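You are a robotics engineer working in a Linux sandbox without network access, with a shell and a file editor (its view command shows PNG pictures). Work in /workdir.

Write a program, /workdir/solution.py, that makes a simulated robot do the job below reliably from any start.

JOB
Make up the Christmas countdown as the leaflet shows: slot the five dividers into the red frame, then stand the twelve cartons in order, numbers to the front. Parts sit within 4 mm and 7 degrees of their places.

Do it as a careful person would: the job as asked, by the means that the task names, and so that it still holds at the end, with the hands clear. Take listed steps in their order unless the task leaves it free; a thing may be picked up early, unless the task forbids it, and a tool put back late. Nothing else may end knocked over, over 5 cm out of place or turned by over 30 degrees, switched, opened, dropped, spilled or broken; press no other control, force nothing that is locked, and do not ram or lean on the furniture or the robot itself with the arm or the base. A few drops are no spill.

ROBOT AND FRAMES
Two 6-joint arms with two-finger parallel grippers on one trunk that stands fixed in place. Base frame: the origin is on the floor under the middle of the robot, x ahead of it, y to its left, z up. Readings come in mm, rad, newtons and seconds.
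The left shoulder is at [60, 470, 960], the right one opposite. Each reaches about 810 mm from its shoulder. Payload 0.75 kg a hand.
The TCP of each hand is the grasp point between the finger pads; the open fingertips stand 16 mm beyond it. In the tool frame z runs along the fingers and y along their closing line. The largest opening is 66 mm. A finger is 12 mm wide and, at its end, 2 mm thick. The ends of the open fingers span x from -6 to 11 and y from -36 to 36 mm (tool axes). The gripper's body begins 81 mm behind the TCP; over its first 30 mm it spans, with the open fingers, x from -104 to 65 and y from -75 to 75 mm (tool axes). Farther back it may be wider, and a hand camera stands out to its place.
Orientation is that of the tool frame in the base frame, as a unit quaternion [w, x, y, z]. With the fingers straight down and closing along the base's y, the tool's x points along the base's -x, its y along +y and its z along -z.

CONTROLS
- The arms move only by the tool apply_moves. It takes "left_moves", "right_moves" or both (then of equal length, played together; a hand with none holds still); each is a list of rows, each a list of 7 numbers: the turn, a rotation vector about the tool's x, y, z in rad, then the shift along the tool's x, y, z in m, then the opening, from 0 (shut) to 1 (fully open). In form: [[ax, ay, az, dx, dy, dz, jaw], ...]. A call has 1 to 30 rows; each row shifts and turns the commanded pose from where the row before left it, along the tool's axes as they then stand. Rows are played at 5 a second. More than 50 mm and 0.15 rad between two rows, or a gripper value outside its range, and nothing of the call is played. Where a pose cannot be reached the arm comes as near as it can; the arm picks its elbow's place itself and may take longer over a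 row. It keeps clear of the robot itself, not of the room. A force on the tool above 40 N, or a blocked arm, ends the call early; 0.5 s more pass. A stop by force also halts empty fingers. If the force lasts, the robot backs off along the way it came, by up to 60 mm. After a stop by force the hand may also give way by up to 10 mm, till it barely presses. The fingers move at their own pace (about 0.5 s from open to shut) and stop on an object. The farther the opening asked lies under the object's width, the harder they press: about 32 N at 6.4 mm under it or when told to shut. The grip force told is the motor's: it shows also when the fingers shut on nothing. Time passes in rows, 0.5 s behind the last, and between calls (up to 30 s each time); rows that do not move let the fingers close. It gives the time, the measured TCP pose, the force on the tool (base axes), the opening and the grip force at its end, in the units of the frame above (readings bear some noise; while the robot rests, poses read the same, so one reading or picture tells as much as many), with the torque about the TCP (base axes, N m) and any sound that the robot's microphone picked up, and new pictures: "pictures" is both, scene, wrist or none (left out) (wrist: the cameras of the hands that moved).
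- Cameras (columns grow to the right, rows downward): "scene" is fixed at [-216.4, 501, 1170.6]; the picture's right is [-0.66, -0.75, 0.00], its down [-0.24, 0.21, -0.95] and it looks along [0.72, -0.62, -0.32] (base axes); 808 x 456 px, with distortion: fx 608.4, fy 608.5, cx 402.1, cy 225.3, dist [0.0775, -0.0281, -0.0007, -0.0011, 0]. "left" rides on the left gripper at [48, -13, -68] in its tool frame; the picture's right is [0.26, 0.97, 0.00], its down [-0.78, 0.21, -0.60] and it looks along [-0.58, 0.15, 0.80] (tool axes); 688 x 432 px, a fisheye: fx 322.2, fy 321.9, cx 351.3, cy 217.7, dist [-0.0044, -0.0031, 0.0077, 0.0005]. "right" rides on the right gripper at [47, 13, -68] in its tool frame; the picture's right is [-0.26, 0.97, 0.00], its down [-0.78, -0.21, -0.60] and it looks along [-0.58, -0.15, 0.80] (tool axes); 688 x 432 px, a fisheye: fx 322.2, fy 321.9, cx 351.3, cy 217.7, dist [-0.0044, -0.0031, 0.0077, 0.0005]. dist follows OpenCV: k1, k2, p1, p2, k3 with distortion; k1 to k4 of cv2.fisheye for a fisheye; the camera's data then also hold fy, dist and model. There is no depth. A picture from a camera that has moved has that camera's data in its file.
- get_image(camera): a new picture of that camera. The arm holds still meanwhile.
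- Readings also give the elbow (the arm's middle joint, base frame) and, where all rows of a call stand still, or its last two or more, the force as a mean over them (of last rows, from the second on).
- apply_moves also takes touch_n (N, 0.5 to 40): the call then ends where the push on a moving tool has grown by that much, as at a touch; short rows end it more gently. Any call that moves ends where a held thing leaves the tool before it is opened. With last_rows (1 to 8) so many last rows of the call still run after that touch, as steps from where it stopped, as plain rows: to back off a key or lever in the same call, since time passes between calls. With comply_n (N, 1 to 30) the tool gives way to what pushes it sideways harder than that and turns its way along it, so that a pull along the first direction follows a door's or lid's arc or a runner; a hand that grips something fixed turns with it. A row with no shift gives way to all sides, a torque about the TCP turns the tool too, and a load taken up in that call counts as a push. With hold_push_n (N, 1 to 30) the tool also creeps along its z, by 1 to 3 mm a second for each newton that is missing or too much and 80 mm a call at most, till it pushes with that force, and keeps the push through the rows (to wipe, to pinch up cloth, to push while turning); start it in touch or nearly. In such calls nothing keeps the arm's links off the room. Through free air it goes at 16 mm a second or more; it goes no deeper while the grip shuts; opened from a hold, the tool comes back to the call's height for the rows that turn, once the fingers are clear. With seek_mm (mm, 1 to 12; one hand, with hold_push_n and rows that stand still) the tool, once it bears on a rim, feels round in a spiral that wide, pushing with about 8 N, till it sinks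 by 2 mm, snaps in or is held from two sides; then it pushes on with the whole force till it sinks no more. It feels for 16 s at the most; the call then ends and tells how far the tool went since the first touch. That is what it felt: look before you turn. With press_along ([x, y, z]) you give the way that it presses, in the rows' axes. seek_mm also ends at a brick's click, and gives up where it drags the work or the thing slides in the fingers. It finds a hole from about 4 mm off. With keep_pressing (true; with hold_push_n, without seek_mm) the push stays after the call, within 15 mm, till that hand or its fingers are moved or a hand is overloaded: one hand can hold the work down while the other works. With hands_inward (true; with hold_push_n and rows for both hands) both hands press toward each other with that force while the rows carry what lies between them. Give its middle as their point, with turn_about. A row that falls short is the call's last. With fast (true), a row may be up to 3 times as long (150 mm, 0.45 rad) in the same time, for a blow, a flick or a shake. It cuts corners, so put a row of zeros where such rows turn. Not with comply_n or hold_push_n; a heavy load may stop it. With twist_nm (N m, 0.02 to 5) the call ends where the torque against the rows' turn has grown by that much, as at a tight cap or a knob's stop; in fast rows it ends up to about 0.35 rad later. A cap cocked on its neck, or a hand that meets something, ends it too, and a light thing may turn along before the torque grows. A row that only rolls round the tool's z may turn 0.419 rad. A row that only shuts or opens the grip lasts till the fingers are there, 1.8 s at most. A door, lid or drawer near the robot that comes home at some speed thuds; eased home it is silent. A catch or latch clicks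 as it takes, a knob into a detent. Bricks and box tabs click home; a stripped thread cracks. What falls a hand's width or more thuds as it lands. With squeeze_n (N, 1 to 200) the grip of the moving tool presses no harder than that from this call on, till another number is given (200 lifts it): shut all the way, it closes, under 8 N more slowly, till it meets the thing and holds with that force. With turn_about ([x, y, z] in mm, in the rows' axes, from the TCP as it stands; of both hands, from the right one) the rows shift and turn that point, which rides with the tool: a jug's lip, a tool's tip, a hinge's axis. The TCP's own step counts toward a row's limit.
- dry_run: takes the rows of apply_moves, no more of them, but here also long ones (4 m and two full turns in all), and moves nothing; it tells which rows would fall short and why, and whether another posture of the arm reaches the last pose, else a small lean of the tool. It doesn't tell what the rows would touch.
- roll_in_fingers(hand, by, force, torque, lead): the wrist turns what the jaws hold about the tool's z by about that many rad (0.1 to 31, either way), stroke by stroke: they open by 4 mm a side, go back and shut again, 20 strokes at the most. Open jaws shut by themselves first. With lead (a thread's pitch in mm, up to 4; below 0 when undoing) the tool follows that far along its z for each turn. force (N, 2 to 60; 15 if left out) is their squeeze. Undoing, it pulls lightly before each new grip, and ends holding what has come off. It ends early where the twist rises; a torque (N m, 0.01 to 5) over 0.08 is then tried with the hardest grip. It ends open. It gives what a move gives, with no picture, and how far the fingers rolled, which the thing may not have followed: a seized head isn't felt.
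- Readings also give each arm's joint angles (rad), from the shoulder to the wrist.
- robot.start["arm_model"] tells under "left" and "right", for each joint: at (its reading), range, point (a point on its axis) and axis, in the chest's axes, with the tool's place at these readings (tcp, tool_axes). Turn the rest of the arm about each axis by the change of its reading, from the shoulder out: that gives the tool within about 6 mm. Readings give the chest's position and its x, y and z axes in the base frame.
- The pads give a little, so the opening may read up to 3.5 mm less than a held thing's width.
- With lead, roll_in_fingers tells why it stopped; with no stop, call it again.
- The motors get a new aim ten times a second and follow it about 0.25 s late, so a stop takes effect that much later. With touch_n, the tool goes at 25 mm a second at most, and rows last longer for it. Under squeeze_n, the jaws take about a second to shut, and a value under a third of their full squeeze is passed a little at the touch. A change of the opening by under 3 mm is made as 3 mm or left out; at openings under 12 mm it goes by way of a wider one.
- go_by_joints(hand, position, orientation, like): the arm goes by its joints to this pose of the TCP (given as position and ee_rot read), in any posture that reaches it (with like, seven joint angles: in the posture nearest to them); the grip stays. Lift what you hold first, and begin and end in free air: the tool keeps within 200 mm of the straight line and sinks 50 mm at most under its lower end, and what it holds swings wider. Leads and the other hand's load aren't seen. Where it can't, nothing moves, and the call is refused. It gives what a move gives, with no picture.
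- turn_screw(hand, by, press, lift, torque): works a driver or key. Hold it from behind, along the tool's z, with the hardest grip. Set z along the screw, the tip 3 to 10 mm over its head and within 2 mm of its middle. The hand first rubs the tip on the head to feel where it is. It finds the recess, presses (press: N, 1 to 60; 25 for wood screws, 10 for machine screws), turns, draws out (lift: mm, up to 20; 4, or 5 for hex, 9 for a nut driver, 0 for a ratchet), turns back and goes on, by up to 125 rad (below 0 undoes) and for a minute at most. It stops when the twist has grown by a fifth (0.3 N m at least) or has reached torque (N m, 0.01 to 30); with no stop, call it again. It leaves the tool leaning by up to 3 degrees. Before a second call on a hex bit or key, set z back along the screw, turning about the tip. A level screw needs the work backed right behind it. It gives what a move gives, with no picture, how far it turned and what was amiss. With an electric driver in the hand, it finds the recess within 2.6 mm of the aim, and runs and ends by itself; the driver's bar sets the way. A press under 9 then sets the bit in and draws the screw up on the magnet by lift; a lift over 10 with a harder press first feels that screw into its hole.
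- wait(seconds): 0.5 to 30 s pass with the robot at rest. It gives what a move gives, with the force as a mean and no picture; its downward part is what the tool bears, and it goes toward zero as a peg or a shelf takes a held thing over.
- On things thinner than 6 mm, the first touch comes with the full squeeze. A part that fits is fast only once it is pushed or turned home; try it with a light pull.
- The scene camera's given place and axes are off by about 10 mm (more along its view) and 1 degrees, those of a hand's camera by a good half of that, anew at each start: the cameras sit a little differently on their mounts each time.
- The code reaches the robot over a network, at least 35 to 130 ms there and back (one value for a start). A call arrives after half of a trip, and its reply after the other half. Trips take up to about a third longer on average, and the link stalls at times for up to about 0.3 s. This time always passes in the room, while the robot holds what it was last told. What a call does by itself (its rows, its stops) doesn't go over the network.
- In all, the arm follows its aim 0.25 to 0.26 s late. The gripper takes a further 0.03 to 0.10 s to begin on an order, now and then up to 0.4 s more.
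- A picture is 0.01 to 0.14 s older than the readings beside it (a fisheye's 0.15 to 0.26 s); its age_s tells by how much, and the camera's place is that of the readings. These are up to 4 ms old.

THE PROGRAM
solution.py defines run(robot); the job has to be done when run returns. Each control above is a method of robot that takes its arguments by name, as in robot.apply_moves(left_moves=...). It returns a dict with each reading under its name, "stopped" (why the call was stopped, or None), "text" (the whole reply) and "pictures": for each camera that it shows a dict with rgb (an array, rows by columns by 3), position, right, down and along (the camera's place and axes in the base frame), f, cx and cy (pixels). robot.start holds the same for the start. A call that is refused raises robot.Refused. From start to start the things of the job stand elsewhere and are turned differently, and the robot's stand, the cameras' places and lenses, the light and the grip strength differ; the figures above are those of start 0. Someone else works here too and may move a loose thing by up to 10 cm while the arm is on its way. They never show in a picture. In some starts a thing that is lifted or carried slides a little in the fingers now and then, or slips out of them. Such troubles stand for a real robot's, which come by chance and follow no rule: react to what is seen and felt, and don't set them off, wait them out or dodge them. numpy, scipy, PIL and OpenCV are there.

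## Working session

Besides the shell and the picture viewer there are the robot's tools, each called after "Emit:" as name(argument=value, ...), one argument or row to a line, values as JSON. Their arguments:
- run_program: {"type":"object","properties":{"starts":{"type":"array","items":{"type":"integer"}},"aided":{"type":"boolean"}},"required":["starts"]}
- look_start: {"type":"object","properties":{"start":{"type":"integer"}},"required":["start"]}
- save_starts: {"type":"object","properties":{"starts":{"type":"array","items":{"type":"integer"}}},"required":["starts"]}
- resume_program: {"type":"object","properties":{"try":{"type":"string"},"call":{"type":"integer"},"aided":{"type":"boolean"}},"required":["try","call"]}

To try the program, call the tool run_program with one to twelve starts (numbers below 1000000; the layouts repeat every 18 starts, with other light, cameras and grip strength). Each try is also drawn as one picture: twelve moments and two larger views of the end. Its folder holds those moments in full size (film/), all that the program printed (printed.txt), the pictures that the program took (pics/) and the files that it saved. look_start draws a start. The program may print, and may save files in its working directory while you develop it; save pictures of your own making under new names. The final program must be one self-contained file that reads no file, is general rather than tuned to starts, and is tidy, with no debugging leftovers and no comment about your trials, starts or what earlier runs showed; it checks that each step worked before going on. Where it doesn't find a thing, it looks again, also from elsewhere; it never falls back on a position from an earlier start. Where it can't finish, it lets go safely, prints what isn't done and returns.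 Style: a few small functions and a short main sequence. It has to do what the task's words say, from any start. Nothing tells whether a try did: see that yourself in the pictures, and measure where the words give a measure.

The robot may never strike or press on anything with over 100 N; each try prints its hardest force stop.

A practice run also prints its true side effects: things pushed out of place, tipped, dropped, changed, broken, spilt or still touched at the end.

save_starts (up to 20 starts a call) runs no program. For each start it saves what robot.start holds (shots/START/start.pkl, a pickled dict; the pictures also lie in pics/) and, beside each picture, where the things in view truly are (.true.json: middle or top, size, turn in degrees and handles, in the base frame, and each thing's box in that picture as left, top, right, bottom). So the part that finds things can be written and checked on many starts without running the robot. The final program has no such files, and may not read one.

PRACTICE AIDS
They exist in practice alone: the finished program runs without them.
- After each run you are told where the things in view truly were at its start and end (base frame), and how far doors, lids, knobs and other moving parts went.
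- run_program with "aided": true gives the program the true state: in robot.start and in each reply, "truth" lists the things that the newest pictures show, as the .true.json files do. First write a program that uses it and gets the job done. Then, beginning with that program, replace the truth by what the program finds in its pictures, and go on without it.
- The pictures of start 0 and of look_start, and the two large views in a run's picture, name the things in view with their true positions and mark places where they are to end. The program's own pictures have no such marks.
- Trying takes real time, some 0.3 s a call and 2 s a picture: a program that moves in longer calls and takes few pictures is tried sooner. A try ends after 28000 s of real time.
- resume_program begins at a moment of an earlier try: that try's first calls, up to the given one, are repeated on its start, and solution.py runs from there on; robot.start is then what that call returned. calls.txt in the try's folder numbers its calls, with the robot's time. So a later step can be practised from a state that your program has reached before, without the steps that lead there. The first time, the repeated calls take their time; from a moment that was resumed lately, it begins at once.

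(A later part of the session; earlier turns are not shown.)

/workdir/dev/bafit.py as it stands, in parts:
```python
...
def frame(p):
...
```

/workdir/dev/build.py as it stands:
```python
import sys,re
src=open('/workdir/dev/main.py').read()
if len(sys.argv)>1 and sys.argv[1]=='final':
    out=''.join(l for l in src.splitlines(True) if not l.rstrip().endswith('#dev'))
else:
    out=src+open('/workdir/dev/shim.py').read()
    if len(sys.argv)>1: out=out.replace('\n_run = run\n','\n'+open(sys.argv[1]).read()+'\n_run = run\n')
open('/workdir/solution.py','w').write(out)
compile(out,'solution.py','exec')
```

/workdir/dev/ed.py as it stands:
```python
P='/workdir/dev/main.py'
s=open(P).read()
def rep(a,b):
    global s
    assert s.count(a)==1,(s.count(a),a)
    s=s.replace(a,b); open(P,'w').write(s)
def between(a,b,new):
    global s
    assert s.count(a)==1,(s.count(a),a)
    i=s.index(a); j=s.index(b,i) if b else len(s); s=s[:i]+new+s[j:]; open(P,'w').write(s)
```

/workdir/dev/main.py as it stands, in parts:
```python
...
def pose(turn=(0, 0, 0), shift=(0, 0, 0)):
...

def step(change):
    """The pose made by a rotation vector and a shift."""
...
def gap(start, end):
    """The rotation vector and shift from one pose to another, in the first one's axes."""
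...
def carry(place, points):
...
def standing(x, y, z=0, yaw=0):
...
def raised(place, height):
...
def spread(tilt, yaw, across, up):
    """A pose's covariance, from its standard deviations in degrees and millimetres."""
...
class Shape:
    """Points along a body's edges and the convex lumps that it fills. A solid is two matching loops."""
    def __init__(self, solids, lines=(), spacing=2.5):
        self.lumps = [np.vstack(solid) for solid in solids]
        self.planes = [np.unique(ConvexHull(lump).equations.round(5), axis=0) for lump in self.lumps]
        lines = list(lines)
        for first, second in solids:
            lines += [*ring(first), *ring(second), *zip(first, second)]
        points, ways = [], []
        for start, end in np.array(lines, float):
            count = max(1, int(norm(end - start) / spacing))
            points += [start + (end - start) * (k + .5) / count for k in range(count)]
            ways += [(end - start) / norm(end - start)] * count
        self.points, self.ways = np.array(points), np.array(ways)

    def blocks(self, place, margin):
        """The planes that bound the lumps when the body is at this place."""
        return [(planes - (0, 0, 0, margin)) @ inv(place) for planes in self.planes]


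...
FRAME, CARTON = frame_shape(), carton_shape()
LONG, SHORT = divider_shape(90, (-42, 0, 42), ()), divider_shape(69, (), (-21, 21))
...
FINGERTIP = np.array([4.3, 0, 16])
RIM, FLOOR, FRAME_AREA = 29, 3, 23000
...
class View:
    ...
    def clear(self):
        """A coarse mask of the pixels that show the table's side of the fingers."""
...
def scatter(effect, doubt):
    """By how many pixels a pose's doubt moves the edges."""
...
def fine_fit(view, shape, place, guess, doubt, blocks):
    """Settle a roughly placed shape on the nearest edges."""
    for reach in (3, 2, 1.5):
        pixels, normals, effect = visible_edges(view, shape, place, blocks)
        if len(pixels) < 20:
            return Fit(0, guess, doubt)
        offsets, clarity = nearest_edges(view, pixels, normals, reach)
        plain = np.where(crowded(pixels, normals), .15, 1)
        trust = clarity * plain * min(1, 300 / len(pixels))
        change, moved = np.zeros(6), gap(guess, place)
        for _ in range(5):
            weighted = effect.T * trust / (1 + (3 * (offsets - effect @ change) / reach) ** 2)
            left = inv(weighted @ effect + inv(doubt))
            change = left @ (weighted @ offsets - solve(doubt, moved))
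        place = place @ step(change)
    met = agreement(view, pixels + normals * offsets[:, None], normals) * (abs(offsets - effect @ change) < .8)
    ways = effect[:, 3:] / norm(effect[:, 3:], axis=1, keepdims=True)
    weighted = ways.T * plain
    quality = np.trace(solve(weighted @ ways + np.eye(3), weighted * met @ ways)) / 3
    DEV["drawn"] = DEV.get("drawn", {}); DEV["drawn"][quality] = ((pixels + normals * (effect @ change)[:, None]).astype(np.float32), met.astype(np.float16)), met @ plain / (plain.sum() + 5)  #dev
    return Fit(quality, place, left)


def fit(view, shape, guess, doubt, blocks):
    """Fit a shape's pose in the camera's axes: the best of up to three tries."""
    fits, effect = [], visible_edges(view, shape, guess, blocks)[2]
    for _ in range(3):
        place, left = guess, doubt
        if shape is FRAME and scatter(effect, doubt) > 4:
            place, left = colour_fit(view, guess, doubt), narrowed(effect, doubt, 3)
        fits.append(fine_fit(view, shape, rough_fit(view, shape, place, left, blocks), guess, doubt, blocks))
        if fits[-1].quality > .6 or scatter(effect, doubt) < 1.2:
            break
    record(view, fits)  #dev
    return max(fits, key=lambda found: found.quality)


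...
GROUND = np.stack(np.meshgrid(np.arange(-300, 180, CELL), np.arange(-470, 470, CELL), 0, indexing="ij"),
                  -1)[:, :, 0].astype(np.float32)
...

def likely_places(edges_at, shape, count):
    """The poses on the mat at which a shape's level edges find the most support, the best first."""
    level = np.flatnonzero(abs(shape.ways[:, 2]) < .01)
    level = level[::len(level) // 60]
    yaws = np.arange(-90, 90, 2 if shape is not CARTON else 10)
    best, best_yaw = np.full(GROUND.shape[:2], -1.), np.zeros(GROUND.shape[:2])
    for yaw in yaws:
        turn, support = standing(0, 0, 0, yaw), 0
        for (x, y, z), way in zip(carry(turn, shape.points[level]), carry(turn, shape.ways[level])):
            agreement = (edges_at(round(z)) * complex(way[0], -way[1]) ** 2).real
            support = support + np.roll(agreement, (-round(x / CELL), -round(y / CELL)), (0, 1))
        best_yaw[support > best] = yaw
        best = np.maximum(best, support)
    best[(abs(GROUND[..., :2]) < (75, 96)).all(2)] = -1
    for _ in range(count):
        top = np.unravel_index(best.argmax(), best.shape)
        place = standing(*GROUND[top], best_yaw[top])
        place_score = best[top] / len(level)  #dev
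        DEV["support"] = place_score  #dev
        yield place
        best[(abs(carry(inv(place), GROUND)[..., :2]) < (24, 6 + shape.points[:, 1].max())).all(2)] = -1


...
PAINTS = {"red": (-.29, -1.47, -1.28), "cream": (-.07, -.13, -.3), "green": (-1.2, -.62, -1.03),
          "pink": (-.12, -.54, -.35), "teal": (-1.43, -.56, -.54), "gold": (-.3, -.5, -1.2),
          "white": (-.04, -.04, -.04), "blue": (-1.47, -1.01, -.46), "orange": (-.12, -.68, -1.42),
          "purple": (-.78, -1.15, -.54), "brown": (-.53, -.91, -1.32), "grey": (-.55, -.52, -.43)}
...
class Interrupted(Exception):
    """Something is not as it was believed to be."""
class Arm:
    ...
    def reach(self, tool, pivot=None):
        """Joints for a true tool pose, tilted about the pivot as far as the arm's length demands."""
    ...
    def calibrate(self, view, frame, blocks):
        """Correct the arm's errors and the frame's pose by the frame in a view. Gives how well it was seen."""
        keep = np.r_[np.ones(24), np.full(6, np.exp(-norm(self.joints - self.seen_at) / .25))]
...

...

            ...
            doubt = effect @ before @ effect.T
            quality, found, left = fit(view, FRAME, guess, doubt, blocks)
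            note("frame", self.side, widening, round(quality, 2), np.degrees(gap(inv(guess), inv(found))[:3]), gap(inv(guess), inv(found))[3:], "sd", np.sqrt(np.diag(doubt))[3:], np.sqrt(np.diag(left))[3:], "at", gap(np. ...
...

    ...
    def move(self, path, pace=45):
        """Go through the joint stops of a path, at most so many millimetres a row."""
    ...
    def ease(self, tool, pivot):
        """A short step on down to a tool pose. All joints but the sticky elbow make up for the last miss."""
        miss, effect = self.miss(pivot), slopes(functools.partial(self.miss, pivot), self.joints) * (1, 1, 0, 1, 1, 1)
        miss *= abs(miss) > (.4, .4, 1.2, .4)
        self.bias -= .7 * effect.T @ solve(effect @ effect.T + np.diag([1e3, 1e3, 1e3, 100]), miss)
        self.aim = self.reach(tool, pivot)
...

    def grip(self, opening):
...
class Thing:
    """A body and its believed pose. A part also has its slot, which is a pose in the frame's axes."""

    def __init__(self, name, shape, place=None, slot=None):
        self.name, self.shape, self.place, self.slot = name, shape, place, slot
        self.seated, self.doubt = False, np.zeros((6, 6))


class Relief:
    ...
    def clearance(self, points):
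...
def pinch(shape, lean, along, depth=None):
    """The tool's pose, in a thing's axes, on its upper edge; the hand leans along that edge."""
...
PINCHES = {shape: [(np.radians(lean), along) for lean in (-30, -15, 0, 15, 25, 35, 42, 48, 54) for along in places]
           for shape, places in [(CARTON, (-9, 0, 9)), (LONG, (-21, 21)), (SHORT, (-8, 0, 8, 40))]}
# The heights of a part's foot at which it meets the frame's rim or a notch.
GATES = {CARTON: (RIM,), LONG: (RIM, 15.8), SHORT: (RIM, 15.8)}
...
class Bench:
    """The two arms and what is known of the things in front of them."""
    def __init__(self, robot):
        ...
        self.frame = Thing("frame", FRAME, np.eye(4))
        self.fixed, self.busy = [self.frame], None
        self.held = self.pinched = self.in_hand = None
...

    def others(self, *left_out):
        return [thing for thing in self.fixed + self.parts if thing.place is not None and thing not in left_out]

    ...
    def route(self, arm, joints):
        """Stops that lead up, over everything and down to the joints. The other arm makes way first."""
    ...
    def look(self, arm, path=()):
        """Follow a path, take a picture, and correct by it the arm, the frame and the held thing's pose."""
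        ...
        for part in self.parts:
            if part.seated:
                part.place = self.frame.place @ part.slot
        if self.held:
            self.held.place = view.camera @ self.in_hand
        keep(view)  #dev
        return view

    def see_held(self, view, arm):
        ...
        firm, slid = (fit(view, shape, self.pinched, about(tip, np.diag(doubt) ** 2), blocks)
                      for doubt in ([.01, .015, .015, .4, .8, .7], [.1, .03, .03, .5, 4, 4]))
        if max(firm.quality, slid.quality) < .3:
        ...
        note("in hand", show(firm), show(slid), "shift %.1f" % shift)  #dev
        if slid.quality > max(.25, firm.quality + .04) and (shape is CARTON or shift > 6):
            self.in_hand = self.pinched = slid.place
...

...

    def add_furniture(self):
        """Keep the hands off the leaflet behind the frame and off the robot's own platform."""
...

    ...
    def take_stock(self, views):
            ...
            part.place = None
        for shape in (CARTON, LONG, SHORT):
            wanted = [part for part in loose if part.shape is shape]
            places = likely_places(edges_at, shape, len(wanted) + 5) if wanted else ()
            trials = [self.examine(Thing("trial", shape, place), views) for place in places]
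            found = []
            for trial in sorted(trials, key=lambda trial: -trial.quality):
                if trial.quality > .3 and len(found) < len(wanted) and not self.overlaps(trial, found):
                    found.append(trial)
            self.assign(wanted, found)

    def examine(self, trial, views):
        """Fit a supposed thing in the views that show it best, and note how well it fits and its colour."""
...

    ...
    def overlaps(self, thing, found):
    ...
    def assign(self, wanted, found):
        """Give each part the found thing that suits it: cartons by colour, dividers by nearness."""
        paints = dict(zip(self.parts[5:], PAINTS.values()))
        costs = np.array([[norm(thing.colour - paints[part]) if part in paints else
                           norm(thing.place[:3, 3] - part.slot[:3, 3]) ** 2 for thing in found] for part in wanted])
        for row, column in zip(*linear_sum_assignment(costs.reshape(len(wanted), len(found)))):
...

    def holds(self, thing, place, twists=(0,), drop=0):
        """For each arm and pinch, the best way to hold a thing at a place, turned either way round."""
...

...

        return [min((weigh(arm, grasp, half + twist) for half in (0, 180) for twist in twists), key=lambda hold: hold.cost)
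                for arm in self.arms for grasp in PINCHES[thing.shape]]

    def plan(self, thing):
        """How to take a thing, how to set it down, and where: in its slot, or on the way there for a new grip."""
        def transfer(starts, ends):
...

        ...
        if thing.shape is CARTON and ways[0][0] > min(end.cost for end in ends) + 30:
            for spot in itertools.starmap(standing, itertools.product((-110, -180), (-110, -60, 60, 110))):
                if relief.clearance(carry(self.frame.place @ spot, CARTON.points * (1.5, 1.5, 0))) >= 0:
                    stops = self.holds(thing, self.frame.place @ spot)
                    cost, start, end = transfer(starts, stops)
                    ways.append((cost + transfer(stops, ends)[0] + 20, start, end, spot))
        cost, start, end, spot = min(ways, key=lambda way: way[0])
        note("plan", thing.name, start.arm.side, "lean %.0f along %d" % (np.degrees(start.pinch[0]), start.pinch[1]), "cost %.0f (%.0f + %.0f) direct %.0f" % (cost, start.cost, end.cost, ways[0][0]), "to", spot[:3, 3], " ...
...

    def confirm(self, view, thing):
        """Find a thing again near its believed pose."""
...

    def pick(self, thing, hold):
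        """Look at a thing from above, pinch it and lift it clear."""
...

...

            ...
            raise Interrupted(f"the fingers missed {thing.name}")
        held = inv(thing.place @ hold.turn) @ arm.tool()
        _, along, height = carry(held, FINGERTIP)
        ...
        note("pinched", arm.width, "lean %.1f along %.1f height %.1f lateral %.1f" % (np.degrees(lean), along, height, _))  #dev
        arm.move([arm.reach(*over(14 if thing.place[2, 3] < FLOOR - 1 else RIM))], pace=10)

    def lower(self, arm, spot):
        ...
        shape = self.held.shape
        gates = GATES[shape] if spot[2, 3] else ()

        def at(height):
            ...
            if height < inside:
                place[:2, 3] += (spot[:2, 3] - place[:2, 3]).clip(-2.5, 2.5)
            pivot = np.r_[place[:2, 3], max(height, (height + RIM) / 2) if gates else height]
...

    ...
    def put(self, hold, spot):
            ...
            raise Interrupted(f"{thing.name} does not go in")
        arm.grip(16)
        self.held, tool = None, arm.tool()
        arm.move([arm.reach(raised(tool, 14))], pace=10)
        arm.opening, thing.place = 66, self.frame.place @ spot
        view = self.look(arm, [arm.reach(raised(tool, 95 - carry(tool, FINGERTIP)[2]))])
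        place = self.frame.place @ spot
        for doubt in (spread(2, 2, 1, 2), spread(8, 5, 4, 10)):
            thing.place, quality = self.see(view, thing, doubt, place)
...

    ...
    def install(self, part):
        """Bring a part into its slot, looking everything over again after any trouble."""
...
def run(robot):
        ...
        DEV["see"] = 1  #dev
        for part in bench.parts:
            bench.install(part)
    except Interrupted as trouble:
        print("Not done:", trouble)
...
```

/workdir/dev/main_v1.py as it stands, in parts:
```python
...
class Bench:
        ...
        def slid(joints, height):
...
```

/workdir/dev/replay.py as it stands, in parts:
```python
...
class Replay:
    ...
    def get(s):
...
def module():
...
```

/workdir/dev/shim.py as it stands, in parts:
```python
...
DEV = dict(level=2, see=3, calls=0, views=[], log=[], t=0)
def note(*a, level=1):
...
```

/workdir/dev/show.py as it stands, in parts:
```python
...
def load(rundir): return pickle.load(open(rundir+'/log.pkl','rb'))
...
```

```bash
cd /workdir/dev && cat > t36.py <<'E'
import pickle,glob,numpy as np,collections
np.set_printoptions(precision=2,suppress=True,linewidth=200)
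A=sum((pickle.load(open(f,'rb')) for f in sorted(glob.glob('eig_*.pkl'))),[])
G=collections.defaultdict(list)
for a in A:
    w=(a[6][0]*(a[7]+1)+5*.5)/(a[7]+5)
    if a[5]>.3: G[a[2],a[3],a[4]].append((a[5],w,a[7]))
for k,v in sorted(G.items()):
    v=np.array(v); print(k,len(v),'q',np.percentile(v[:,0],[2,10,50]),'worst',np.percentile(v[:,1],[0,2,10,50]),'sup',np.percentile(v[:,2],[10,50]).round())
E
python t36.py
```

```text
('carton', '<genexpr>', 'see_held') 173 q [0.42 0.47 0.57] worst [0.47 0.49 0.5  0.54] sup [1. 2.]
('carton', 'see', 'confirm') 27 q [0.46 0.49 0.61] worst [0.5  0.5  0.52 0.55] sup [1. 1.]
('carton', 'see', 'examine') 147 q [0.41 0.45 0.52] worst [0.48 0.49 0.5  0.52] sup [0. 1.]
('carton', 'see', 'put') 27 q [0.41 0.44 0.53] worst [0.5  0.5  0.51 0.52] sup [1. 1.]
('fingers', 'find_fingers', 'calibrate') 56 q [0.66 0.7  0.76] worst [0.53 0.55 0.56 0.6 ] sup [2. 4.]
('fingers', 'find_fingers', 'find_frame') 4 q [0.7  0.72 0.79] worst [0.55 0.55 0.58 0.65] sup [4. 4.]
('frame', 'calibrate', 'find_frame') 4 q [0.5  0.51 0.6 ] worst [0.39 0.39 0.4  0.49] sup [ 9. 14.]
('frame', 'calibrate', 'look') 336 q [0.35 0.44 0.61] worst [0.06 0.12 0.39 0.51] sup [ 1. 10.]
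('long', '<genexpr>', 'see_held') 47 q [0.35 0.38 0.49] worst [0.47 0.48 0.5  0.5 ] sup [0. 0.]
('long', 'see', 'confirm') 8 q [0.36 0.42 0.49] worst [0.49 0.49 0.5  0.51] sup [0. 0.]
('long', 'see', 'examine') 27 q [0.31 0.41 0.55] worst [0.41 0.44 0.48 0.52] sup [1. 1.]
('long', 'see', 'put') 7 q [0.33 0.33 0.43] worst [0.47 0.47 0.48 0.51] sup [0. 0.]
('short', '<genexpr>', 'see_held') 47 q [0.31 0.32 0.37] worst [0.5 0.5 0.5 0.5] sup [0. 0.]
('short', 'see', 'confirm') 7 q [0.39 0.39 0.42] worst [0.5 0.5 0.5 0.5] sup [0. 0.]
('short', 'see', 'examine') 36 q [0.36 0.4  0.46] worst [0.48 0.48 0.49 0.5 ] sup [0. 0.]
('short', 'see', 'put') 6 q [0.35 0.35 0.36] worst [0.5 0.5 0.5 0.5] sup [0. 0.]
```

```bash
cd /workdir/dev && cat > e3.py <<'E'
from ed import *
rep('''        self.lumps = [np.vstack(solid) for solid in solids]
''','''        self.solids, self.lumps = solids, [np.vstack(solid) for solid in solids]
''')
rep('''    def blocks(self, place, margin):''','''    def joined(self, other, place):
        return Shape(self.solids + [[carry(place, loop) for loop in solid] for solid in other.solids])

    def blocks(self, place, margin):''')
rep('''    quality = np.trace(solve(weighted @ ways + np.eye(3), weighted * met @ ways)) / 3
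''','''    expected, shown, unit = weighted @ ways, weighted * met @ ways, np.eye(3)
    weakest = np.linalg.eigvals(solve(expected + 6 * unit, shown + 3 * unit)).real.min()
    quality = min(np.trace(solve(expected + unit, shown)) / 3, 2 * weakest)
''')
rep('''        if shape is FRAME and scatter(effect, doubt) > 4:''','''        if shape is FRAME and np.trace(doubt[3:, 3:]) > 100:''')
rep('''def likely_places(edges_at, shape, count):
    """The poses on the mat at which a shape's level edges find the most support, the best first."""''',
'''def likely_places(edges_at, shape, frame):
    """The poses beside the frame at which a shape's level edges find the most support, the best first."""''')
rep('''    best[(abs(GROUND[..., :2]) < (75, 96)).all(2)] = -1
    for _ in range(count):
''','''    best[(abs(carry(inv(frame), GROUND)[..., :2]) < (75, 96)).all(2)] = -1
    while True:
''')
rep('''        place_score = best[top] / len(level)  #dev
        DEV["support"] = place_score  #dev
''','')
rep("fit(view, FRAME, guess, doubt, blocks)","fit(view, frame.shape, guess, doubt, blocks)")
rep('''        miss *= abs(miss) > (.4, .4, 1.2, .4)
''','''        miss[2] -= np.clip(miss[2], -2, 1)
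        miss *= abs(miss) > (.4, .4, 0, .4)
''')
rep('''    """A body and its believed pose. A part also has its slot, which is a pose in the frame's axes."""

    def __init__(self, name, shape, place=None, slot=None):
        self.name, self.shape, self.place, self.slot = name, shape, place, slot
''','''    """A body and its believed pose. A part also has its slot, which is a pose in the frame's axes."""

    def __init__(self, name, shape, place=None, slot=None, colour=None):
        self.name, self.shape, self.place, self.slot, self.colour = name, shape, place, slot, colour
''')
rep('''# The heights of a part's foot''','''WALL_PINCHES = [(np.radians(25), along) for along in (-21, 21)]
FRONT_WALL = standing(-63, 0)
# The heights of a part's foot''')
between('''        self.fixed, self.busy = [self.frame], None''','''    def others(self''','''        self.fixed, self.busy, self.anchor = [self.frame], None, np.eye(4)
        self.held = self.pinched = self.in_hand = None
        self.parts = [Thing("long divider", LONG, slot=standing(x, 0, FLOOR)) for x in (21, -21)]
        self.parts += [Thing("short divider", SHORT, slot=standing(0, y, FLOOR, 90)) for y in (42, 0, -42)]
        self.parts += [Thing(f"carton {k + 1} ({name})", CARTON, None, standing(42 - k // 4 * 42, 63 - k % 4 * 42, FLOOR), colour)
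                       for k, (name, colour) in enumerate(PAINTS.items())]

''')
rep("([.01, .015, .015, .4, .8, .7], ","([.01, .015, .015, .4, 2, .7], ")
rep("if slid.quality > max(.25, firm.quality + .04) and (shape is CARTON or shift > 6):","if slid.quality > max(.25, firm.quality + .04) and shift > (1 if shape is CARTON else 5):")
between('''        for shape in (CARTON, LONG, SHORT):
            wanted''','''    def examine(''','''        for shape in (CARTON, LONG, SHORT):
            wanted, found = [part for part in loose if part.shape is shape], []
            if wanted:
                places = itertools.islice(likely_places(edges_at, shape, self.frame.place), len(wanted) + 12)
                trials = [self.examine(Thing("trial", shape, place), views) for place in places]
                for trial in sorted(trials, key=lambda trial: -trial.quality):
                    if trial.quality > .3 and len(found) < len(wanted) and not self.overlaps(trial, found):
                        found.append(trial)
                self.assign(wanted, found)

''')
rep('''        paints = dict(zip(self.parts[5:], PAINTS.values()))
        costs = np.array([[norm(thing.colour - paints[part]) if part in paints else
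''','''        costs = np.array([[norm(thing.colour - part.colour) if part.colour else
''')
rep("for grasp in PINCHES[thing.shape]]","for grasp in PINCHES.get(thing.shape, WALL_PINCHES)]")
rep('''            for spot in itertools.starmap(standing, itertools.product((-110, -180), (-110, -60, 60, 110))):
                if relief.clearance(carry(self.frame.place @ spot, CARTON.points * (1.5, 1.5, 0))) >= 0:
                    stops = self.holds(thing, self.frame.place @ spot)
                    cost, start, end = transfer(starts, stops)
                    ways.append((cost + transfer(stops, ends)[0] + 20, start, end, spot))
''','''            for spot in itertools.starmap(standing, itertools.product((-110, -150, -190), (-110, -60, 60, 110))):
                if relief.clearance(carry(spot, CARTON.points * (1.5, 1.5, 0))) >= 0:
                    stops = self.holds(thing, spot)
                    cost, start, end = transfer(starts, stops)
                    ways.append((cost + transfer(stops, ends)[0] + 20, start, end, inv(self.frame.place) @ spot))
''')
between('''    def pick(self, thing, hold):''','''        held = inv(thing.place''','''    def take(self, thing, arm, grasp):
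        """Look at a thing from above and pinch it with the tool at a pose in the thing's axes."""
        def over(height):
            tool = raised(thing.place @ grasp, height)
            return tool, carry(tool, FINGERTIP)

        arm.opening = 66
        view = self.look(arm, self.route(arm, arm.reach(*over(90 - over(0)[1][2]))))
        if thing is not self.frame:
            self.confirm(view, thing)
        arm.opening = 22
        arm.move([arm.reach(*over(18))], pace=25)
        for height in (12, 6, 0, 0, 0):
            miss = arm.ease(*over(height))
            if not height and (abs(miss[:3]) < (1.5, 1.5, 2.5)).all():
                break
        arm.grip(0)
        if not .8 < arm.width < 4:
            raise Interrupted(f"the fingers missed {thing.name}")

    def let_go(self, arm):
        """Open the fingers, rise and look."""
        arm.grip(16)
        self.held, tool = None, arm.tool()
        arm.move([arm.reach(raised(tool, 14))], pace=10)
        arm.opening = 66
        return self.look(arm, [arm.reach(raised(tool, 95 - carry(tool, FINGERTIP)[2]))])

    def slide_frame(self, ahead):
        """Slide the frame over the mat by its front wall, to so far ahead of where it first stood."""
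        self.anchor = standing(ahead, 0)
        for _ in range(3):
            if norm(gap(self.anchor, self.frame.place)[3:]) < 3:
                return
            hold = min(self.holds(self.frame, self.frame.place @ FRONT_WALL), key=lambda hold: hold.cost)
            note("plan slide", ahead, hold.arm.side, hold.pinch, hold.cost)  #dev
            arm = hold.arm
            self.take(self.frame, arm, FRONT_WALL @ hold.turn @ pinch(FRAME, *hold.pinch))
            grasp = inv(self.frame.place) @ arm.tool()
            tool = raised(self.anchor @ grasp, 1.5)
            arm.move([arm.reach(tool)], pace=6)
            for _ in range(2):
                miss = arm.ease(tool, self.anchor[:3, 3])
            self.frame.place = self.anchor @ standing(*miss[:2], 0, miss[3])
            self.frame.doubt = self.frame.doubt + spread(0, .7, 1.2, 0)
            self.let_go(arm)
            note("RESULT slide", miss, gap(np.eye(4), self.frame.place)[2:5] * (57.3, 1, 1))  #dev

    def pick(self, thing, hold):
        """Pinch a thing and lift it clear."""
        arm = hold.arm
        self.take(thing, arm, hold.turn @ pinch(thing.shape, *hold.pinch))
''')
rep('''        arm.move([arm.reach(*over(14 if thing.place[2, 3] < FLOOR - 1 else RIM))], pace=10)
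''','''        arm.move([arm.reach(raised(arm.tool(), 14 if thing.place[2, 3] < FLOOR - 1 else RIM))], pace=10)
''')
rep("gates = GATES[shape] if spot[2, 3] else ()","gates = GATES[shape] if spot[2, 3] > 1 else ()")
rep("place[:2, 3] += (spot[:2, 3] - place[:2, 3]).clip(-2.5, 2.5)","place[:2, 3] += (self.anchor @ spot - place)[:2, 3].clip(-2.5, 2.5)")
between('''        arm.grip(16)
        self.held, tool = None, arm.tool()
        arm.move([arm.reach(raised(tool, 14))], pace=10)
        arm.opening, thing.place''','''        place = self.frame.place @ spot
        for doubt''','''        thing.place = self.frame.place @ spot
        view = self.let_go(arm)
''')
rep('''            if part.seated:
                return
        raise''','''            if part.seated:
                if part.shape is not CARTON:
                    self.frame.shape = self.frame.shape.joined(part.shape, part.slot)
                    self.parts.remove(part)
                return
        raise''')
rep('''        for part in bench.parts:
            bench.install(part)
''','''        parts = list(bench.parts)
        bench.slide_frame(-np.clip(bench.frame_distance() - 520, 0, 42))
        for part in parts[:13]:
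            bench.install(part)
        bench.slide_frame(0)
        for part in parts[13:]:
            bench.install(part)
''')
rep('''    def add_furniture(self):''','''    def frame_distance(self):
        """How far ahead of the robot's middle the frame stands."""
        return np.mean([(arm.shoulder @ inv(step(arm.errors[:6]) @ arm.base))[0, 3] for arm in self.arms])

    def add_furniture(self):''')
E
python e3.py && python build.py && python - <<'E'
import replay,numpy as np,time,sys
m=replay.module(); m.DEV['level']=1
class R:
    start={'chest position':[0,0,960],'left_joint angles':0,'right_joint angles':0}
    def go_by_joints(s,hand,position,orientation,like): return {hand+'_ee_rot':orientation,hand+'_position':position,hand+'_width':66,hand+'_wrist_force':[0,0,0]}
spots={1:(60,-300),2:(-25,150),3:(-25,-225),4:(60,225),5:(60,-150),6:(-25,300),7:(60,150),8:(-25,-300),9:(-25,225),10:(-25,-150),11:(60,300),12:(60,-225)}
for cx,cy in [(563,-20)]:
    b=m.Bench(R())
    for a in b.arms: a.base=m.pose(shift=(-cx,-cy,-746))@a.shoulder
    b.add_furniture(); print(b.frame_distance())
    for p,xy in zip(b.parts,[(-130,0),(-185,0),(-120,225),(-180,225),(-140,-225)]+[spots[k] for k in range(1,13)]): p.place=m.standing(*xy)
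    b.fixed+=[m.Thing('stand',m.STAND,p.place) for p in b.parts[:5]]
    print([(h.arm.side,round(h.cost)) for h in b.holds(b.frame,b.frame.place@m.FRONT_WALL)])
    b.frame.place=m.standing(-42,0)
    t=time.time()
    for k,p in enumerate(b.parts):
        if k==13:
            print([(h.arm.side,round(h.cost)) for h in b.holds(b.frame,b.frame.place@m.FRONT_WALL)]); b.frame.place=np.eye(4)
            for q in b.parts[:13]: q.place=q.slot
        for _ in range(3):
            s,e,spot=b.plan(p); p.place=b.frame.place@spot
            if spot is p.slot: break
    print(time.time()-t)
E
```

```text
563.0
[('left', 28), ('left', 4), ('right', 4), ('right', 2)]
[0 0] plan long divider right lean 25 along 21 cost 11 (5 + 6) direct 11 to [21.  0.  3.] twist 180
[0 0] plan long divider right lean 25 along 21 cost 4 (2 + 2) direct 4 to [-21.   0.   3.] twist 180
[0 0] plan short divider left lean 25 along 0 cost 2 (0 + 2) direct 2 to [ 0. 42.  3.] twist 0
[0 0] plan short divider left lean 42 along -8 cost 8 (2 + 6) direct 8 to [0. 0. 3.] twist 0
[0 0] plan short divider right lean 25 along 0 cost 0 (0 + 0) direct 0 to [  0. -42.   3.] twist 0
[0 0] plan carton 1 (red) right lean 25 along 0 cost 25 (0 + 0) direct 56 to [-108.  -60.    0.] twist 180
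[0 0] plan carton 1 (red) left lean 42 along 0 cost 4 (2 + 3) direct 4 to [42. 63.  3.] twist 0
[0 0] plan carton 2 (cream) left lean 48 along 0 cost 9 (2 + 6) direct 9 to [42. 21.  3.] twist 0
[0 0] plan carton 3 (green) right lean 42 along 0 cost 4 (2 + 3) direct 4 to [ 42. -21.   3.] twist 180
[0 0] plan carton 4 (pink) left lean 35 along 0 cost 25 (2 + 1) direct 1622 to [-108.  -60.    0.] twist 0
[0 0] plan carton 4 (pink) right lean 35 along 0 cost 2 (1 + 1) direct 2 to [ 42. -63.   3.] twist 180
[0 0] plan carton 5 (teal) right lean 48 along 0 cost 8 (4 + 4) direct 8 to [ 0. 63.  3.] twist 180
[0 0] plan carton 6 (gold) left lean 35 along 0 cost 3 (1 + 2) direct 3 to [ 0. 21.  3.] twist 0
[0 0] plan carton 7 (white) left lean 54 along 0 cost 10 (6 + 4) direct 10 to [  0. -21.   3.] twist 0
[0 0] plan carton 8 (blue) right lean 25 along 0 cost 0 (0 + 0) direct 0 to [  0. -63.   3.] twist 0
[('left', 4), ('left', 2), ('right', 2), ('right', 2)]
[0 0] plan carton 9 (orange) left lean 25 along 0 cost 1 (0 + 1) direct 1 to [-42.  63.   3.] twist 0
[0 0] plan carton 10 (purple) right lean 35 along 0 cost 3 (1 + 2) direct 3 to [-42.  21.   3.] twist 180
[0 0] plan carton 11 (brown) left lean 48 along 0 cost 6 (2 + 4) direct 6 to [-42. -21.   3.] twist 0
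[0 0] plan carton 12 (grey) right lean 25 along 0 cost 2 (2 + 0) direct 2 to [-42. -63.   3.] twist 180
10.963820219039917
```

```bash
cd /workdir; wc -l dev/main.py solution.py; sed -n 1,420p dev/main.py
```

```text
  1121 dev/main.py
  1160 solution.py
  2281 total
"""Make up the Christmas countdown: five dividers into the red frame, then twelve cartons in order.

Poses are 4x4 matrices in millimetres. The kit's axes have their origin on the mat under the middle
of the frame, x away from the robot and z up. Everything is found by fitting edge models to the
pictures of the hand cameras; the frame is the landmark by which the arms are calibrated.
"""
import collections
import functools
import itertools

import cv2
import numpy as np
from numpy.linalg import inv, norm, solve
from scipy.linalg import block_diag
from scipy.ndimage import gaussian_filter1d
from scipy.optimize import linear_sum_assignment
from scipy.spatial import ConvexHull, cKDTree
from scipy.spatial.transform import Rotation

RANDOM = np.random.default_rng(0)


# ---------------------------------------------------------------- poses

def pose(turn=(0, 0, 0), shift=(0, 0, 0)):
    matrix = np.eye(4)
    matrix[:3, :3] = cv2.Rodrigues(np.array(turn, float))[0]
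    matrix[:3, 3] = shift
    return matrix


def step(change):
    """The pose made by a rotation vector and a shift."""
    return pose(change[:3], change[3:])


def gap(start, end):
    """The rotation vector and shift from one pose to another, in the first one's axes."""
    between = inv(start) @ end
    return np.r_[cv2.Rodrigues(between[:3, :3])[0].ravel(), between[:3, 3]]


def carry(place, points):
    return np.asarray(points) @ place[:3, :3].T + place[:3, 3]


def standing(x, y, z=0, yaw=0):
    return pose((0, 0, np.radians(yaw)), (x, y, z))


def raised(place, height):
    return pose(shift=(0, 0, height)) @ place


def spread(tilt, yaw, across, up):
    """A pose's covariance, from its standard deviations in degrees and millimetres."""
    return np.diag(np.r_[np.radians([tilt, tilt, yaw]), across, across, up] ** 2)


def about(point, doubt):
    """A pose's covariance whose turns are about a point, as one about the origin."""
    lever = np.eye(6)
    lever[3:, :3] = np.cross(np.eye(3), point)
    return lever @ doubt @ lever.T


def slopes(function, at):
    """The derivative of a vector function."""
    here = function(at)
    return np.transpose([(function(at + change) - here) / 1e-4 for change in 1e-4 * np.eye(len(at))])


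DOWN = pose((0, np.pi, 0))


# ---------------------------------------------------------------- shapes

class Shape:
    """Points along a body's edges and the convex lumps that it fills. A solid is two matching loops."""

    def __init__(self, solids, lines=(), spacing=2.5):
        self.solids, self.lumps = solids, [np.vstack(solid) for solid in solids]
        self.planes = [np.unique(ConvexHull(lump).equations.round(5), axis=0) for lump in self.lumps]
        lines = list(lines)
        for first, second in solids:
            lines += [*ring(first), *ring(second), *zip(first, second)]
        points, ways = [], []
        for start, end in np.array(lines, float):
            count = max(1, int(norm(end - start) / spacing))
            points += [start + (end - start) * (k + .5) / count for k in range(count)]
            ways += [(end - start) / norm(end - start)] * count
        self.points, self.ways = np.array(points), np.array(ways)

    def joined(self, other, place):
        return Shape(self.solids + [[carry(place, loop) for loop in solid] for solid in other.solids])

    def blocks(self, place, margin):
        """The planes that bound the lumps when the body is at this place."""
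        return [(planes - (0, 0, 0, margin)) @ inv(place) for planes in self.planes]


def ring(loop):
    return zip(loop, np.roll(loop, 1, axis=0))


def loop_at(x, outline):
    return np.array([(x, y, z) for y, z in outline], float)


def plate(outline, half=1.55):
    return loop_at(-half, outline), loop_at(half, outline)


def box(x, y, z):
    return [loop_at(side, [(y[0], z[0]), (y[0], z[1]), (y[1], z[1]), (y[1], z[0])]) for side in x]


def crosswise(solid):
    return [loop[:, [1, 0, 2]] for loop in solid]


def notches(places, rim, root, flare=1.6):
    side = np.array([(1.9 + flare, rim), (1.9, rim + 2.7 * np.sign(root - rim)), (1.9, root)])
    return [corner + (place, 0) for place in places for corner in [*side * (-1, 1), *side[::-1]]]


def frame_shape():
    def walls(half, away, places):
        def outline(end, floor):
            return [(-end, floor), (-end, 29), *notches(places, 29, 16), (end, 29), (end, floor)]
        return [(loop_at(side * away, outline(half, 0)), loop_at(side * (away - 3.1), outline(half - 3.1, 3)))
                for side in (-1, 1)]
    corners = np.array([(-1, -1, 1), (-1, 1, 1), (1, 1, 1), (1, -1, 1)])
    floor = corners * (64.6, 85.6, 0), corners * (61.5, 82.5, 3)
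    return Shape([*walls(85.6, 64.6, (-42, 0, 42)), *map(crosswise, walls(64.6, 85.6, (-21, 21))), floor])


def divider_shape(half, upper, lower):
    end = np.array([(half, 26), (half, 13.2), (half - 8.2, 13.2), (half - 8.2, 2), (half - 10.2, 0)])
    bottom = notches(lower, 0, 13.2, flare=.5)[::-1]
    return Shape([plate([*notches(upper, 26, 12.5), *end, *bottom, *end[::-1] * (-1, 1)])])


def on_roof(side, down, along):
    """Points on one face of a carton's roof, by their distance from the ridge and from the middle."""
    return np.c_[side * (1.5 + .7625 * down), along, 46 - .647 * down]


def carton_shape():
    body = plate([(1.5, 46), (18, 32), (18, 0), (-18, 0), (-18, 32), (-1.5, 46)], 18)
    turns = np.linspace(0, 2 * np.pi, 24, endpoint=False)
    discs = [line for side in (-1, 1) for line in ring(on_roof(side, 11 + 10.7 * np.cos(turns), 10.7 * np.sin(turns)))]
    return Shape([crosswise(body), box((-1.5, 1.5), (-18, 18), (46, 58))], discs)


@functools.cache
def hand_shape(width):
    """The fingers at an opening, the gripper's body and the two camera housings, in the tool's axes."""
    tip = np.array([(-.6, 0, 16), (9.3, 0, 16), (9.3, 2, 16), (-.6, 2, 16)])
    root = np.array([(-26, 7, -53), (21.5, 5.5, -40), (20.8, 27.3, -42), (-20, 27, -42)])
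    finger = [(tip, root), box((-26, 28.5), (6, 28), (-90, -44))]
    fingers = [[(loop + (0, width / 2, 0)) * (1, side, 1) for loop in solid] for solid in finger for side in (-1, 1)]
    body = [box((-36, 36), (-78, 78), (-110, -72)), box((46, 68), (-28, 28), (-100, -74)),
            box((-116, -60), (-32, 32), (-138, -86))]
    return Shape(fingers + body, spacing=5)


def finger_edges(width):
    """The sharp edges of the fingers, by which a camera learns where it sits."""
    lines = np.array([[(-.6, 0, 16), (-19.5, 5.2, -35.8)], [(-.6, 0, 16), (9.3, 0, 16)],
                      [(9.2, 2.1, 16), (17.9, 21, -27.5)]]) + (0, width / 2, 0)
    return Shape([], [*lines, *lines * (1, -1, 1)], spacing=1.5)


FRAME, CARTON = frame_shape(), carton_shape()
LONG, SHORT = divider_shape(90, (-42, 0, 42), ()), divider_shape(69, (), (-21, 21))
FRAME_HULL = Shape([box((-64.6, 64.6), (-85.6, 85.6), (0, 29))])
STAND = Shape([box((-9.6, -2), (-18, 18), (0, 8.4)), box((2, 9.6), (-18, 18), (0, 8.4))])
FINGERTIP = np.array([4.3, 0, 16])
RIM, FLOOR, FRAME_AREA = 29, 3, 23000


# ---------------------------------------------------------------- fitting shapes to a picture

# The share of a shape's edges that a picture bears out, its pose, and that pose's covariance.
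Fit = collections.namedtuple("Fit", "quality place doubt")


class View:
    """A fisheye picture with the camera's pose in the kit's axes and the fingers that block it."""

    def __init__(self, picture, camera, fingers):
        self.image = cv2.GaussianBlur(picture["rgb"].astype(np.float32), (0, 0), .6)
        self.focal = np.array([picture["f"], picture["fy"]])
        self.centre = np.array([picture["cx"], picture["cy"]])
        self.lens = np.r_[picture["dist"][::-1], 1]
        self.camera, self.fingers = camera, fingers
        self.grain = 6 * np.median(((self.image[::5, 152:-150] - self.image[::5, 150:-152]) ** 2).sum(2)) + 10

    def pixels(self, points):
        radius = np.hypot(points[..., :1], points[..., 1:2]) + 1e-9
        angle = np.minimum(np.arctan2(radius, points[..., 2:]), 1.5)
        return points[..., :2] * (angle * np.polyval(self.lens, angle ** 2) / radius) * self.focal + self.centre

    def rays(self, pixels):
        """Directions through pixels, without the lens's slight distortion."""
        flat = (pixels - self.centre) / self.focal
        angle = norm(flat, axis=-1, keepdims=True)
        return np.concatenate([flat * np.sinc(angle / np.pi), np.cos(angle)], axis=-1)

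    def inside(self, pixels):
        size = np.array(self.image.shape[1::-1])
        return ((pixels > 3) & (pixels < size - 4)).all(-1) & (norm(pixels - size / 2, axis=-1) < 335)

    def colours(self, pixels, blend=cv2.INTER_CUBIC):
        return cv2.remap(self.image, pixels.astype(np.float32), None, blend, borderMode=cv2.BORDER_REPLICATE)

    def clear(self):
        """A coarse mask of the pixels that show the table's side of the fingers."""
        rows, columns = self.image.shape[:2]
        pixels = np.stack(np.meshgrid(np.arange(0, columns, 4), np.arange(0, rows, 4)), -1)
        blocked = hidden(200 * self.rays(pixels).reshape(-1, 3), self.fingers).reshape(pixels.shape[:2])
        return cv2.erode((self.inside(pixels) & ~blocked).astype(np.float32), np.ones((3, 3)))


def hidden(points, blocks):
    """Which points, in a camera's axes, lie behind one of the convex blocks."""
    behind = np.zeros(len(points), bool)
    for planes in blocks:
        rate = planes[:, :3] @ points.T + 1e-9
        crossing = -planes[:, 3:] / rate
        behind |= np.where(rate < 0, crossing, 0).max(0) < np.where(rate < 0, 1, crossing).min(0)
    return behind


def visible_edges(view, shape, place, blocks):
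    """Pixels and normals of a shape's visible edges, and how a change of its pose moves them."""
    points = carry(place, shape.points)
    pixels = view.pixels(points)
    slope = np.stack([100 * (view.pixels(points + .01 * axis) - pixels) for axis in place[:3, :3].T], -1)
    along = np.einsum("nij,nj->ni", slope, shape.ways)
    length = norm(along, axis=1)
    keep = np.flatnonzero(view.inside(pixels) & (length * norm(points, axis=1) > .35 * view.focal[0]))
    keep = keep[~hidden(points[keep], blocks + shape.blocks(place, -.25))]
    normals = along[keep, ::-1] * (1, -1) / length[keep, None]
    pull = np.einsum("ni,nij->nj", normals, slope[keep])
    return pixels[keep], normals, np.c_[np.cross(shape.points[keep], pull), pull]


def contrast(view, pixels, normals, offsets):
    """The relative change of colour across each edge point, at offsets along its normal."""
    offsets = np.r_[2 * offsets[0] - offsets[1], offsets, 2 * offsets[-1] - offsets[-2]]
    spots = pixels[:, None] + offsets[:, None] * normals[:, None]
    along = normals[:, None, ::-1] * (1, -1)
    colour = sum(view.colours(spots + k * along) for k in (-1, 0, 1)) / 3
    change = norm(colour[:, 2:] - colour[:, :-2], axis=2) / (offsets[2] - offsets[0])
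    return change / (colour[:, 1:-1].mean(2) + 25)


def search(score, doubt, rounds, tries):
    """The best of random tries that close in on the highest score(tries, round)."""
    best = np.zeros(len(doubt))
    for number in range(rounds):
        batch = RANDOM.multivariate_normal(best, doubt, tries)
        top = batch[np.argsort(-score(batch, number))[:30]]
        best, doubt = top[:5].mean(0), 1.3 * np.cov(top.T)
    return best


def scatter(effect, doubt):
    """By how many pixels a pose's doubt moves the edges."""
    return np.sqrt(((effect @ doubt) * effect).sum() / (len(effect) + 1))


def narrowed(effect, doubt, pixels):
    """A pose's doubt once its edges are known to lie within so many pixels."""
    return inv(inv(doubt) + 6 * effect.T @ effect / ((len(effect) + 1) * pixels ** 2))


def rough_fit(view, shape, place, doubt, blocks):
    """Move a shape, within its doubt, to where its edges lie on the most contrast."""
    for _ in range(3):
        pixels, normals, effect = visible_edges(view, shape, place, blocks)
        reach = int(min(40, 2.5 * scatter(effect, doubt)))
        if reach < 3 or len(pixels) < 20:
            break
        some = RANDOM.permutation(len(pixels))[:350]
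        strength = contrast(view, pixels[some], normals[some], np.arange(-reach - 3., reach + 4))
        strength = strength ** 2 / (strength ** 2 + .06 ** 2)
        strength -= gaussian_filter1d(strength, 6)
        strength[:, [0, -1]] = 0
        blurs, rows = np.geomspace(max(1, reach / 9), .7, 5), np.arange(len(some))

        def score(batch, number):
            columns = np.rint(batch @ effect[some].T + reach + 3).astype(int).clip(0, 2 * reach + 6)
            return gaussian_filter1d(strength, blurs[number])[rows, columns].mean(1)

        place, doubt = place @ step(search(score, doubt, 5, 60 * reach + 200)), narrowed(effect, doubt, reach / 8)
    return place


def red_patch(view):
    """Rays through the clear part of a view, and which of them meet its largest red patch."""
    hue, saturation, _ = cv2.split(cv2.cvtColor(view.image[::4, ::4], cv2.COLOR_RGB2HSV))
    red = (abs((hue + 190) % 360 - 180) < 22) & (saturation > .45) & (view.clear > 0)
    _, labels, stats, _ = cv2.connectedComponentsWithStats(red.astype(np.uint8))
    largest = labels == np.r_[0, stats[1:, cv2.CC_STAT_AREA]].argmax()
    return view.rays(4 * np.argwhere(view.clear > 0)[::3, ::-1]), (largest & red)[view.clear > 0][::3]


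def colour_fit(view, place, doubt):
    """Move the frame, within its doubt, till its outline covers the red patch."""
    rays, patch = red_patch(view)

    def score(batch, _):
        return np.array([(hidden(2000 * rays, FRAME_HULL.blocks(place @ step(change), 0)) == patch).mean()
                         - 1e-4 * change @ solve(doubt, change) for change in batch])

    return place @ step(search(score, doubt, 9, 250))


def nearest_edges(view, pixels, normals, reach):
    """How far along its normal each point finds an edge, and how clear that edge is."""
    offsets = np.arange(-reach - .5, reach + .6, .5)
    strength = contrast(view, pixels, normals, offsets)
    before, middle, after = strength[:, :-2], strength[:, 1:-1], strength[:, 2:]
    merit = (middle > before) * (middle >= after) * np.sqrt(middle) * np.exp(-1.4 * (offsets[1:-1] / reach) ** 2)
    best = np.arange(len(pixels)), merit.argmax(1)
    between = .25 * (before - after)[best] / np.minimum((before - 2 * middle + after)[best], -1e-9)
    found = merit[best] > 0
    return np.where(found, offsets[best[1] + 1] + between, reach), found * np.minimum(middle[best] / .1, 1)


def crowded(pixels, normals):
    """Which edge points have a parallel edge too close by to be told apart."""
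    pairs = cKDTree(pixels).query_pairs(6, output_type="ndarray")
    first, second = pairs.T
    apart = abs(((pixels[first] - pixels[second]) * normals[first]).sum(1))
    parallel = abs((normals[first] * normals[second]).sum(1)) > .9
    return np.isin(np.arange(len(pixels)), pairs[parallel & (apart > .5) & (apart < 3)])


def agreement(view, pixels, normals):
    """From 0 to 1, how plainly the picture has an edge of the right direction at each point."""
    across, along = (((view.colours((pixels + way)[None]) - view.colours((pixels - way)[None]))[0] ** 2).sum(1)
                     for way in (normals, normals[:, ::-1] * (1, -1)))
    return ((across - 2 * along) / (across + along + view.grain)).clip(0)


def fine_fit(view, shape, place, guess, doubt, blocks):
    """Settle a roughly placed shape on the nearest edges."""
    for reach in (3, 2, 1.5):
        pixels, normals, effect = visible_edges(view, shape, place, blocks)
        if len(pixels) < 20:
            return Fit(0, guess, doubt)
        offsets, clarity = nearest_edges(view, pixels, normals, reach)
        plain = np.where(crowded(pixels, normals), .15, 1)
        trust = clarity * plain * min(1, 300 / len(pixels))
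        change, moved = np.zeros(6), gap(guess, place)
        for _ in range(5):
            weighted = effect.T * trust / (1 + (3 * (offsets - effect @ change) / reach) ** 2)
            left = inv(weighted @ effect + inv(doubt))
            change = left @ (weighted @ offsets - solve(doubt, moved))
        place = place @ step(change)
    met = agreement(view, pixels + normals * offsets[:, None], normals) * (abs(offsets - effect @ change) < .8)
    ways = effect[:, 3:] / norm(effect[:, 3:], axis=1, keepdims=True)
    weighted = ways.T * plain
    expected, shown, unit = weighted @ ways, weighted * met @ ways, np.eye(3)
    weakest = np.linalg.eigvals(solve(expected + 6 * unit, shown + 3 * unit)).real.min()
    quality = min(np.trace(solve(expected + unit, shown)) / 3, 2 * weakest)
    DEV["drawn"] = DEV.get("drawn", {}); DEV["drawn"][quality] = ((pixels + normals * (effect @ change)[:, None]).astype(np.float32), met.astype(np.float16)), met @ plain / (plain.sum() + 5)  #dev
    return Fit(quality, place, left)


def fit(view, shape, guess, doubt, blocks):
    """Fit a shape's pose in the camera's axes: the best of up to three tries."""
    fits, effect = [], visible_edges(view, shape, guess, blocks)[2]
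    for _ in range(3):
        place, left = guess, doubt
        if shape is FRAME and np.trace(doubt[3:, 3:]) > 100:
            place, left = colour_fit(view, guess, doubt), narrowed(effect, doubt, 3)
        fits.append(fine_fit(view, shape, rough_fit(view, shape, place, left, blocks), guess, doubt, blocks))
        if fits[-1].quality > .6 or scatter(effect, doubt) < 1.2:
            break
    record(view, fits)  #dev
    return max(fits, key=lambda found: found.quality)


# ---------------------------------------------------------------- finding things

CELL = 2
GROUND = np.stack(np.meshgrid(np.arange(-300, 180, CELL), np.arange(-470, 470, CELL), 0, indexing="ij"),
                  -1)[:, :, 0].astype(np.float32)


def level_edges(views, height):
    """Where the views agree on a level edge at this height: complex numbers of twice its direction."""
    total, weights = 0, .02
    for view in views:
        points = carry(inv(view.camera).astype(np.float32), GROUND + np.float32([0, 0, height]))
        pixels = view.pixels(points).astype(np.float32)
        weight = cv2.remap(view.clear, pixels / 4, None, cv2.INTER_NEAREST) * (200 / norm(points, axis=2)) ** 4
        colour = np.log(view.colours(pixels, cv2.INTER_LINEAR) + 25)
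        way = cv2.Sobel(colour, -1, 1, 0) - 1j * cv2.Sobel(colour, -1, 0, 1)
        total = total + weight * (way ** 2).sum(2) / ((abs(way) ** 2).sum(2) + .3)
        weights = weights + weight
    edges = (total / weights).astype(np.complex64)
    return cv2.GaussianBlur(edges.real, (0, 0), .7) + 1j * cv2.GaussianBlur(edges.imag, (0, 0), .7)


def likely_places(edges_at, shape, frame):
    """The poses beside the frame at which a shape's level edges find the most support, the best first."""
    level = np.flatnonzero(abs(shape.ways[:, 2]) < .01)
    level = level[::len(level) // 60]
    yaws = np.arange(-90, 90, 2 if shape is not CARTON else 10)
    best, best_yaw = np.full(GROUND.shape[:2], -1.), np.zeros(GROUND.shape[:2])
    for yaw in yaws:
        turn, support = standing(0, 0, 0, yaw), 0
        for (x, y, z), way in zip(carry(turn, shape.points[level]), carry(turn, shape.ways[level])):
```

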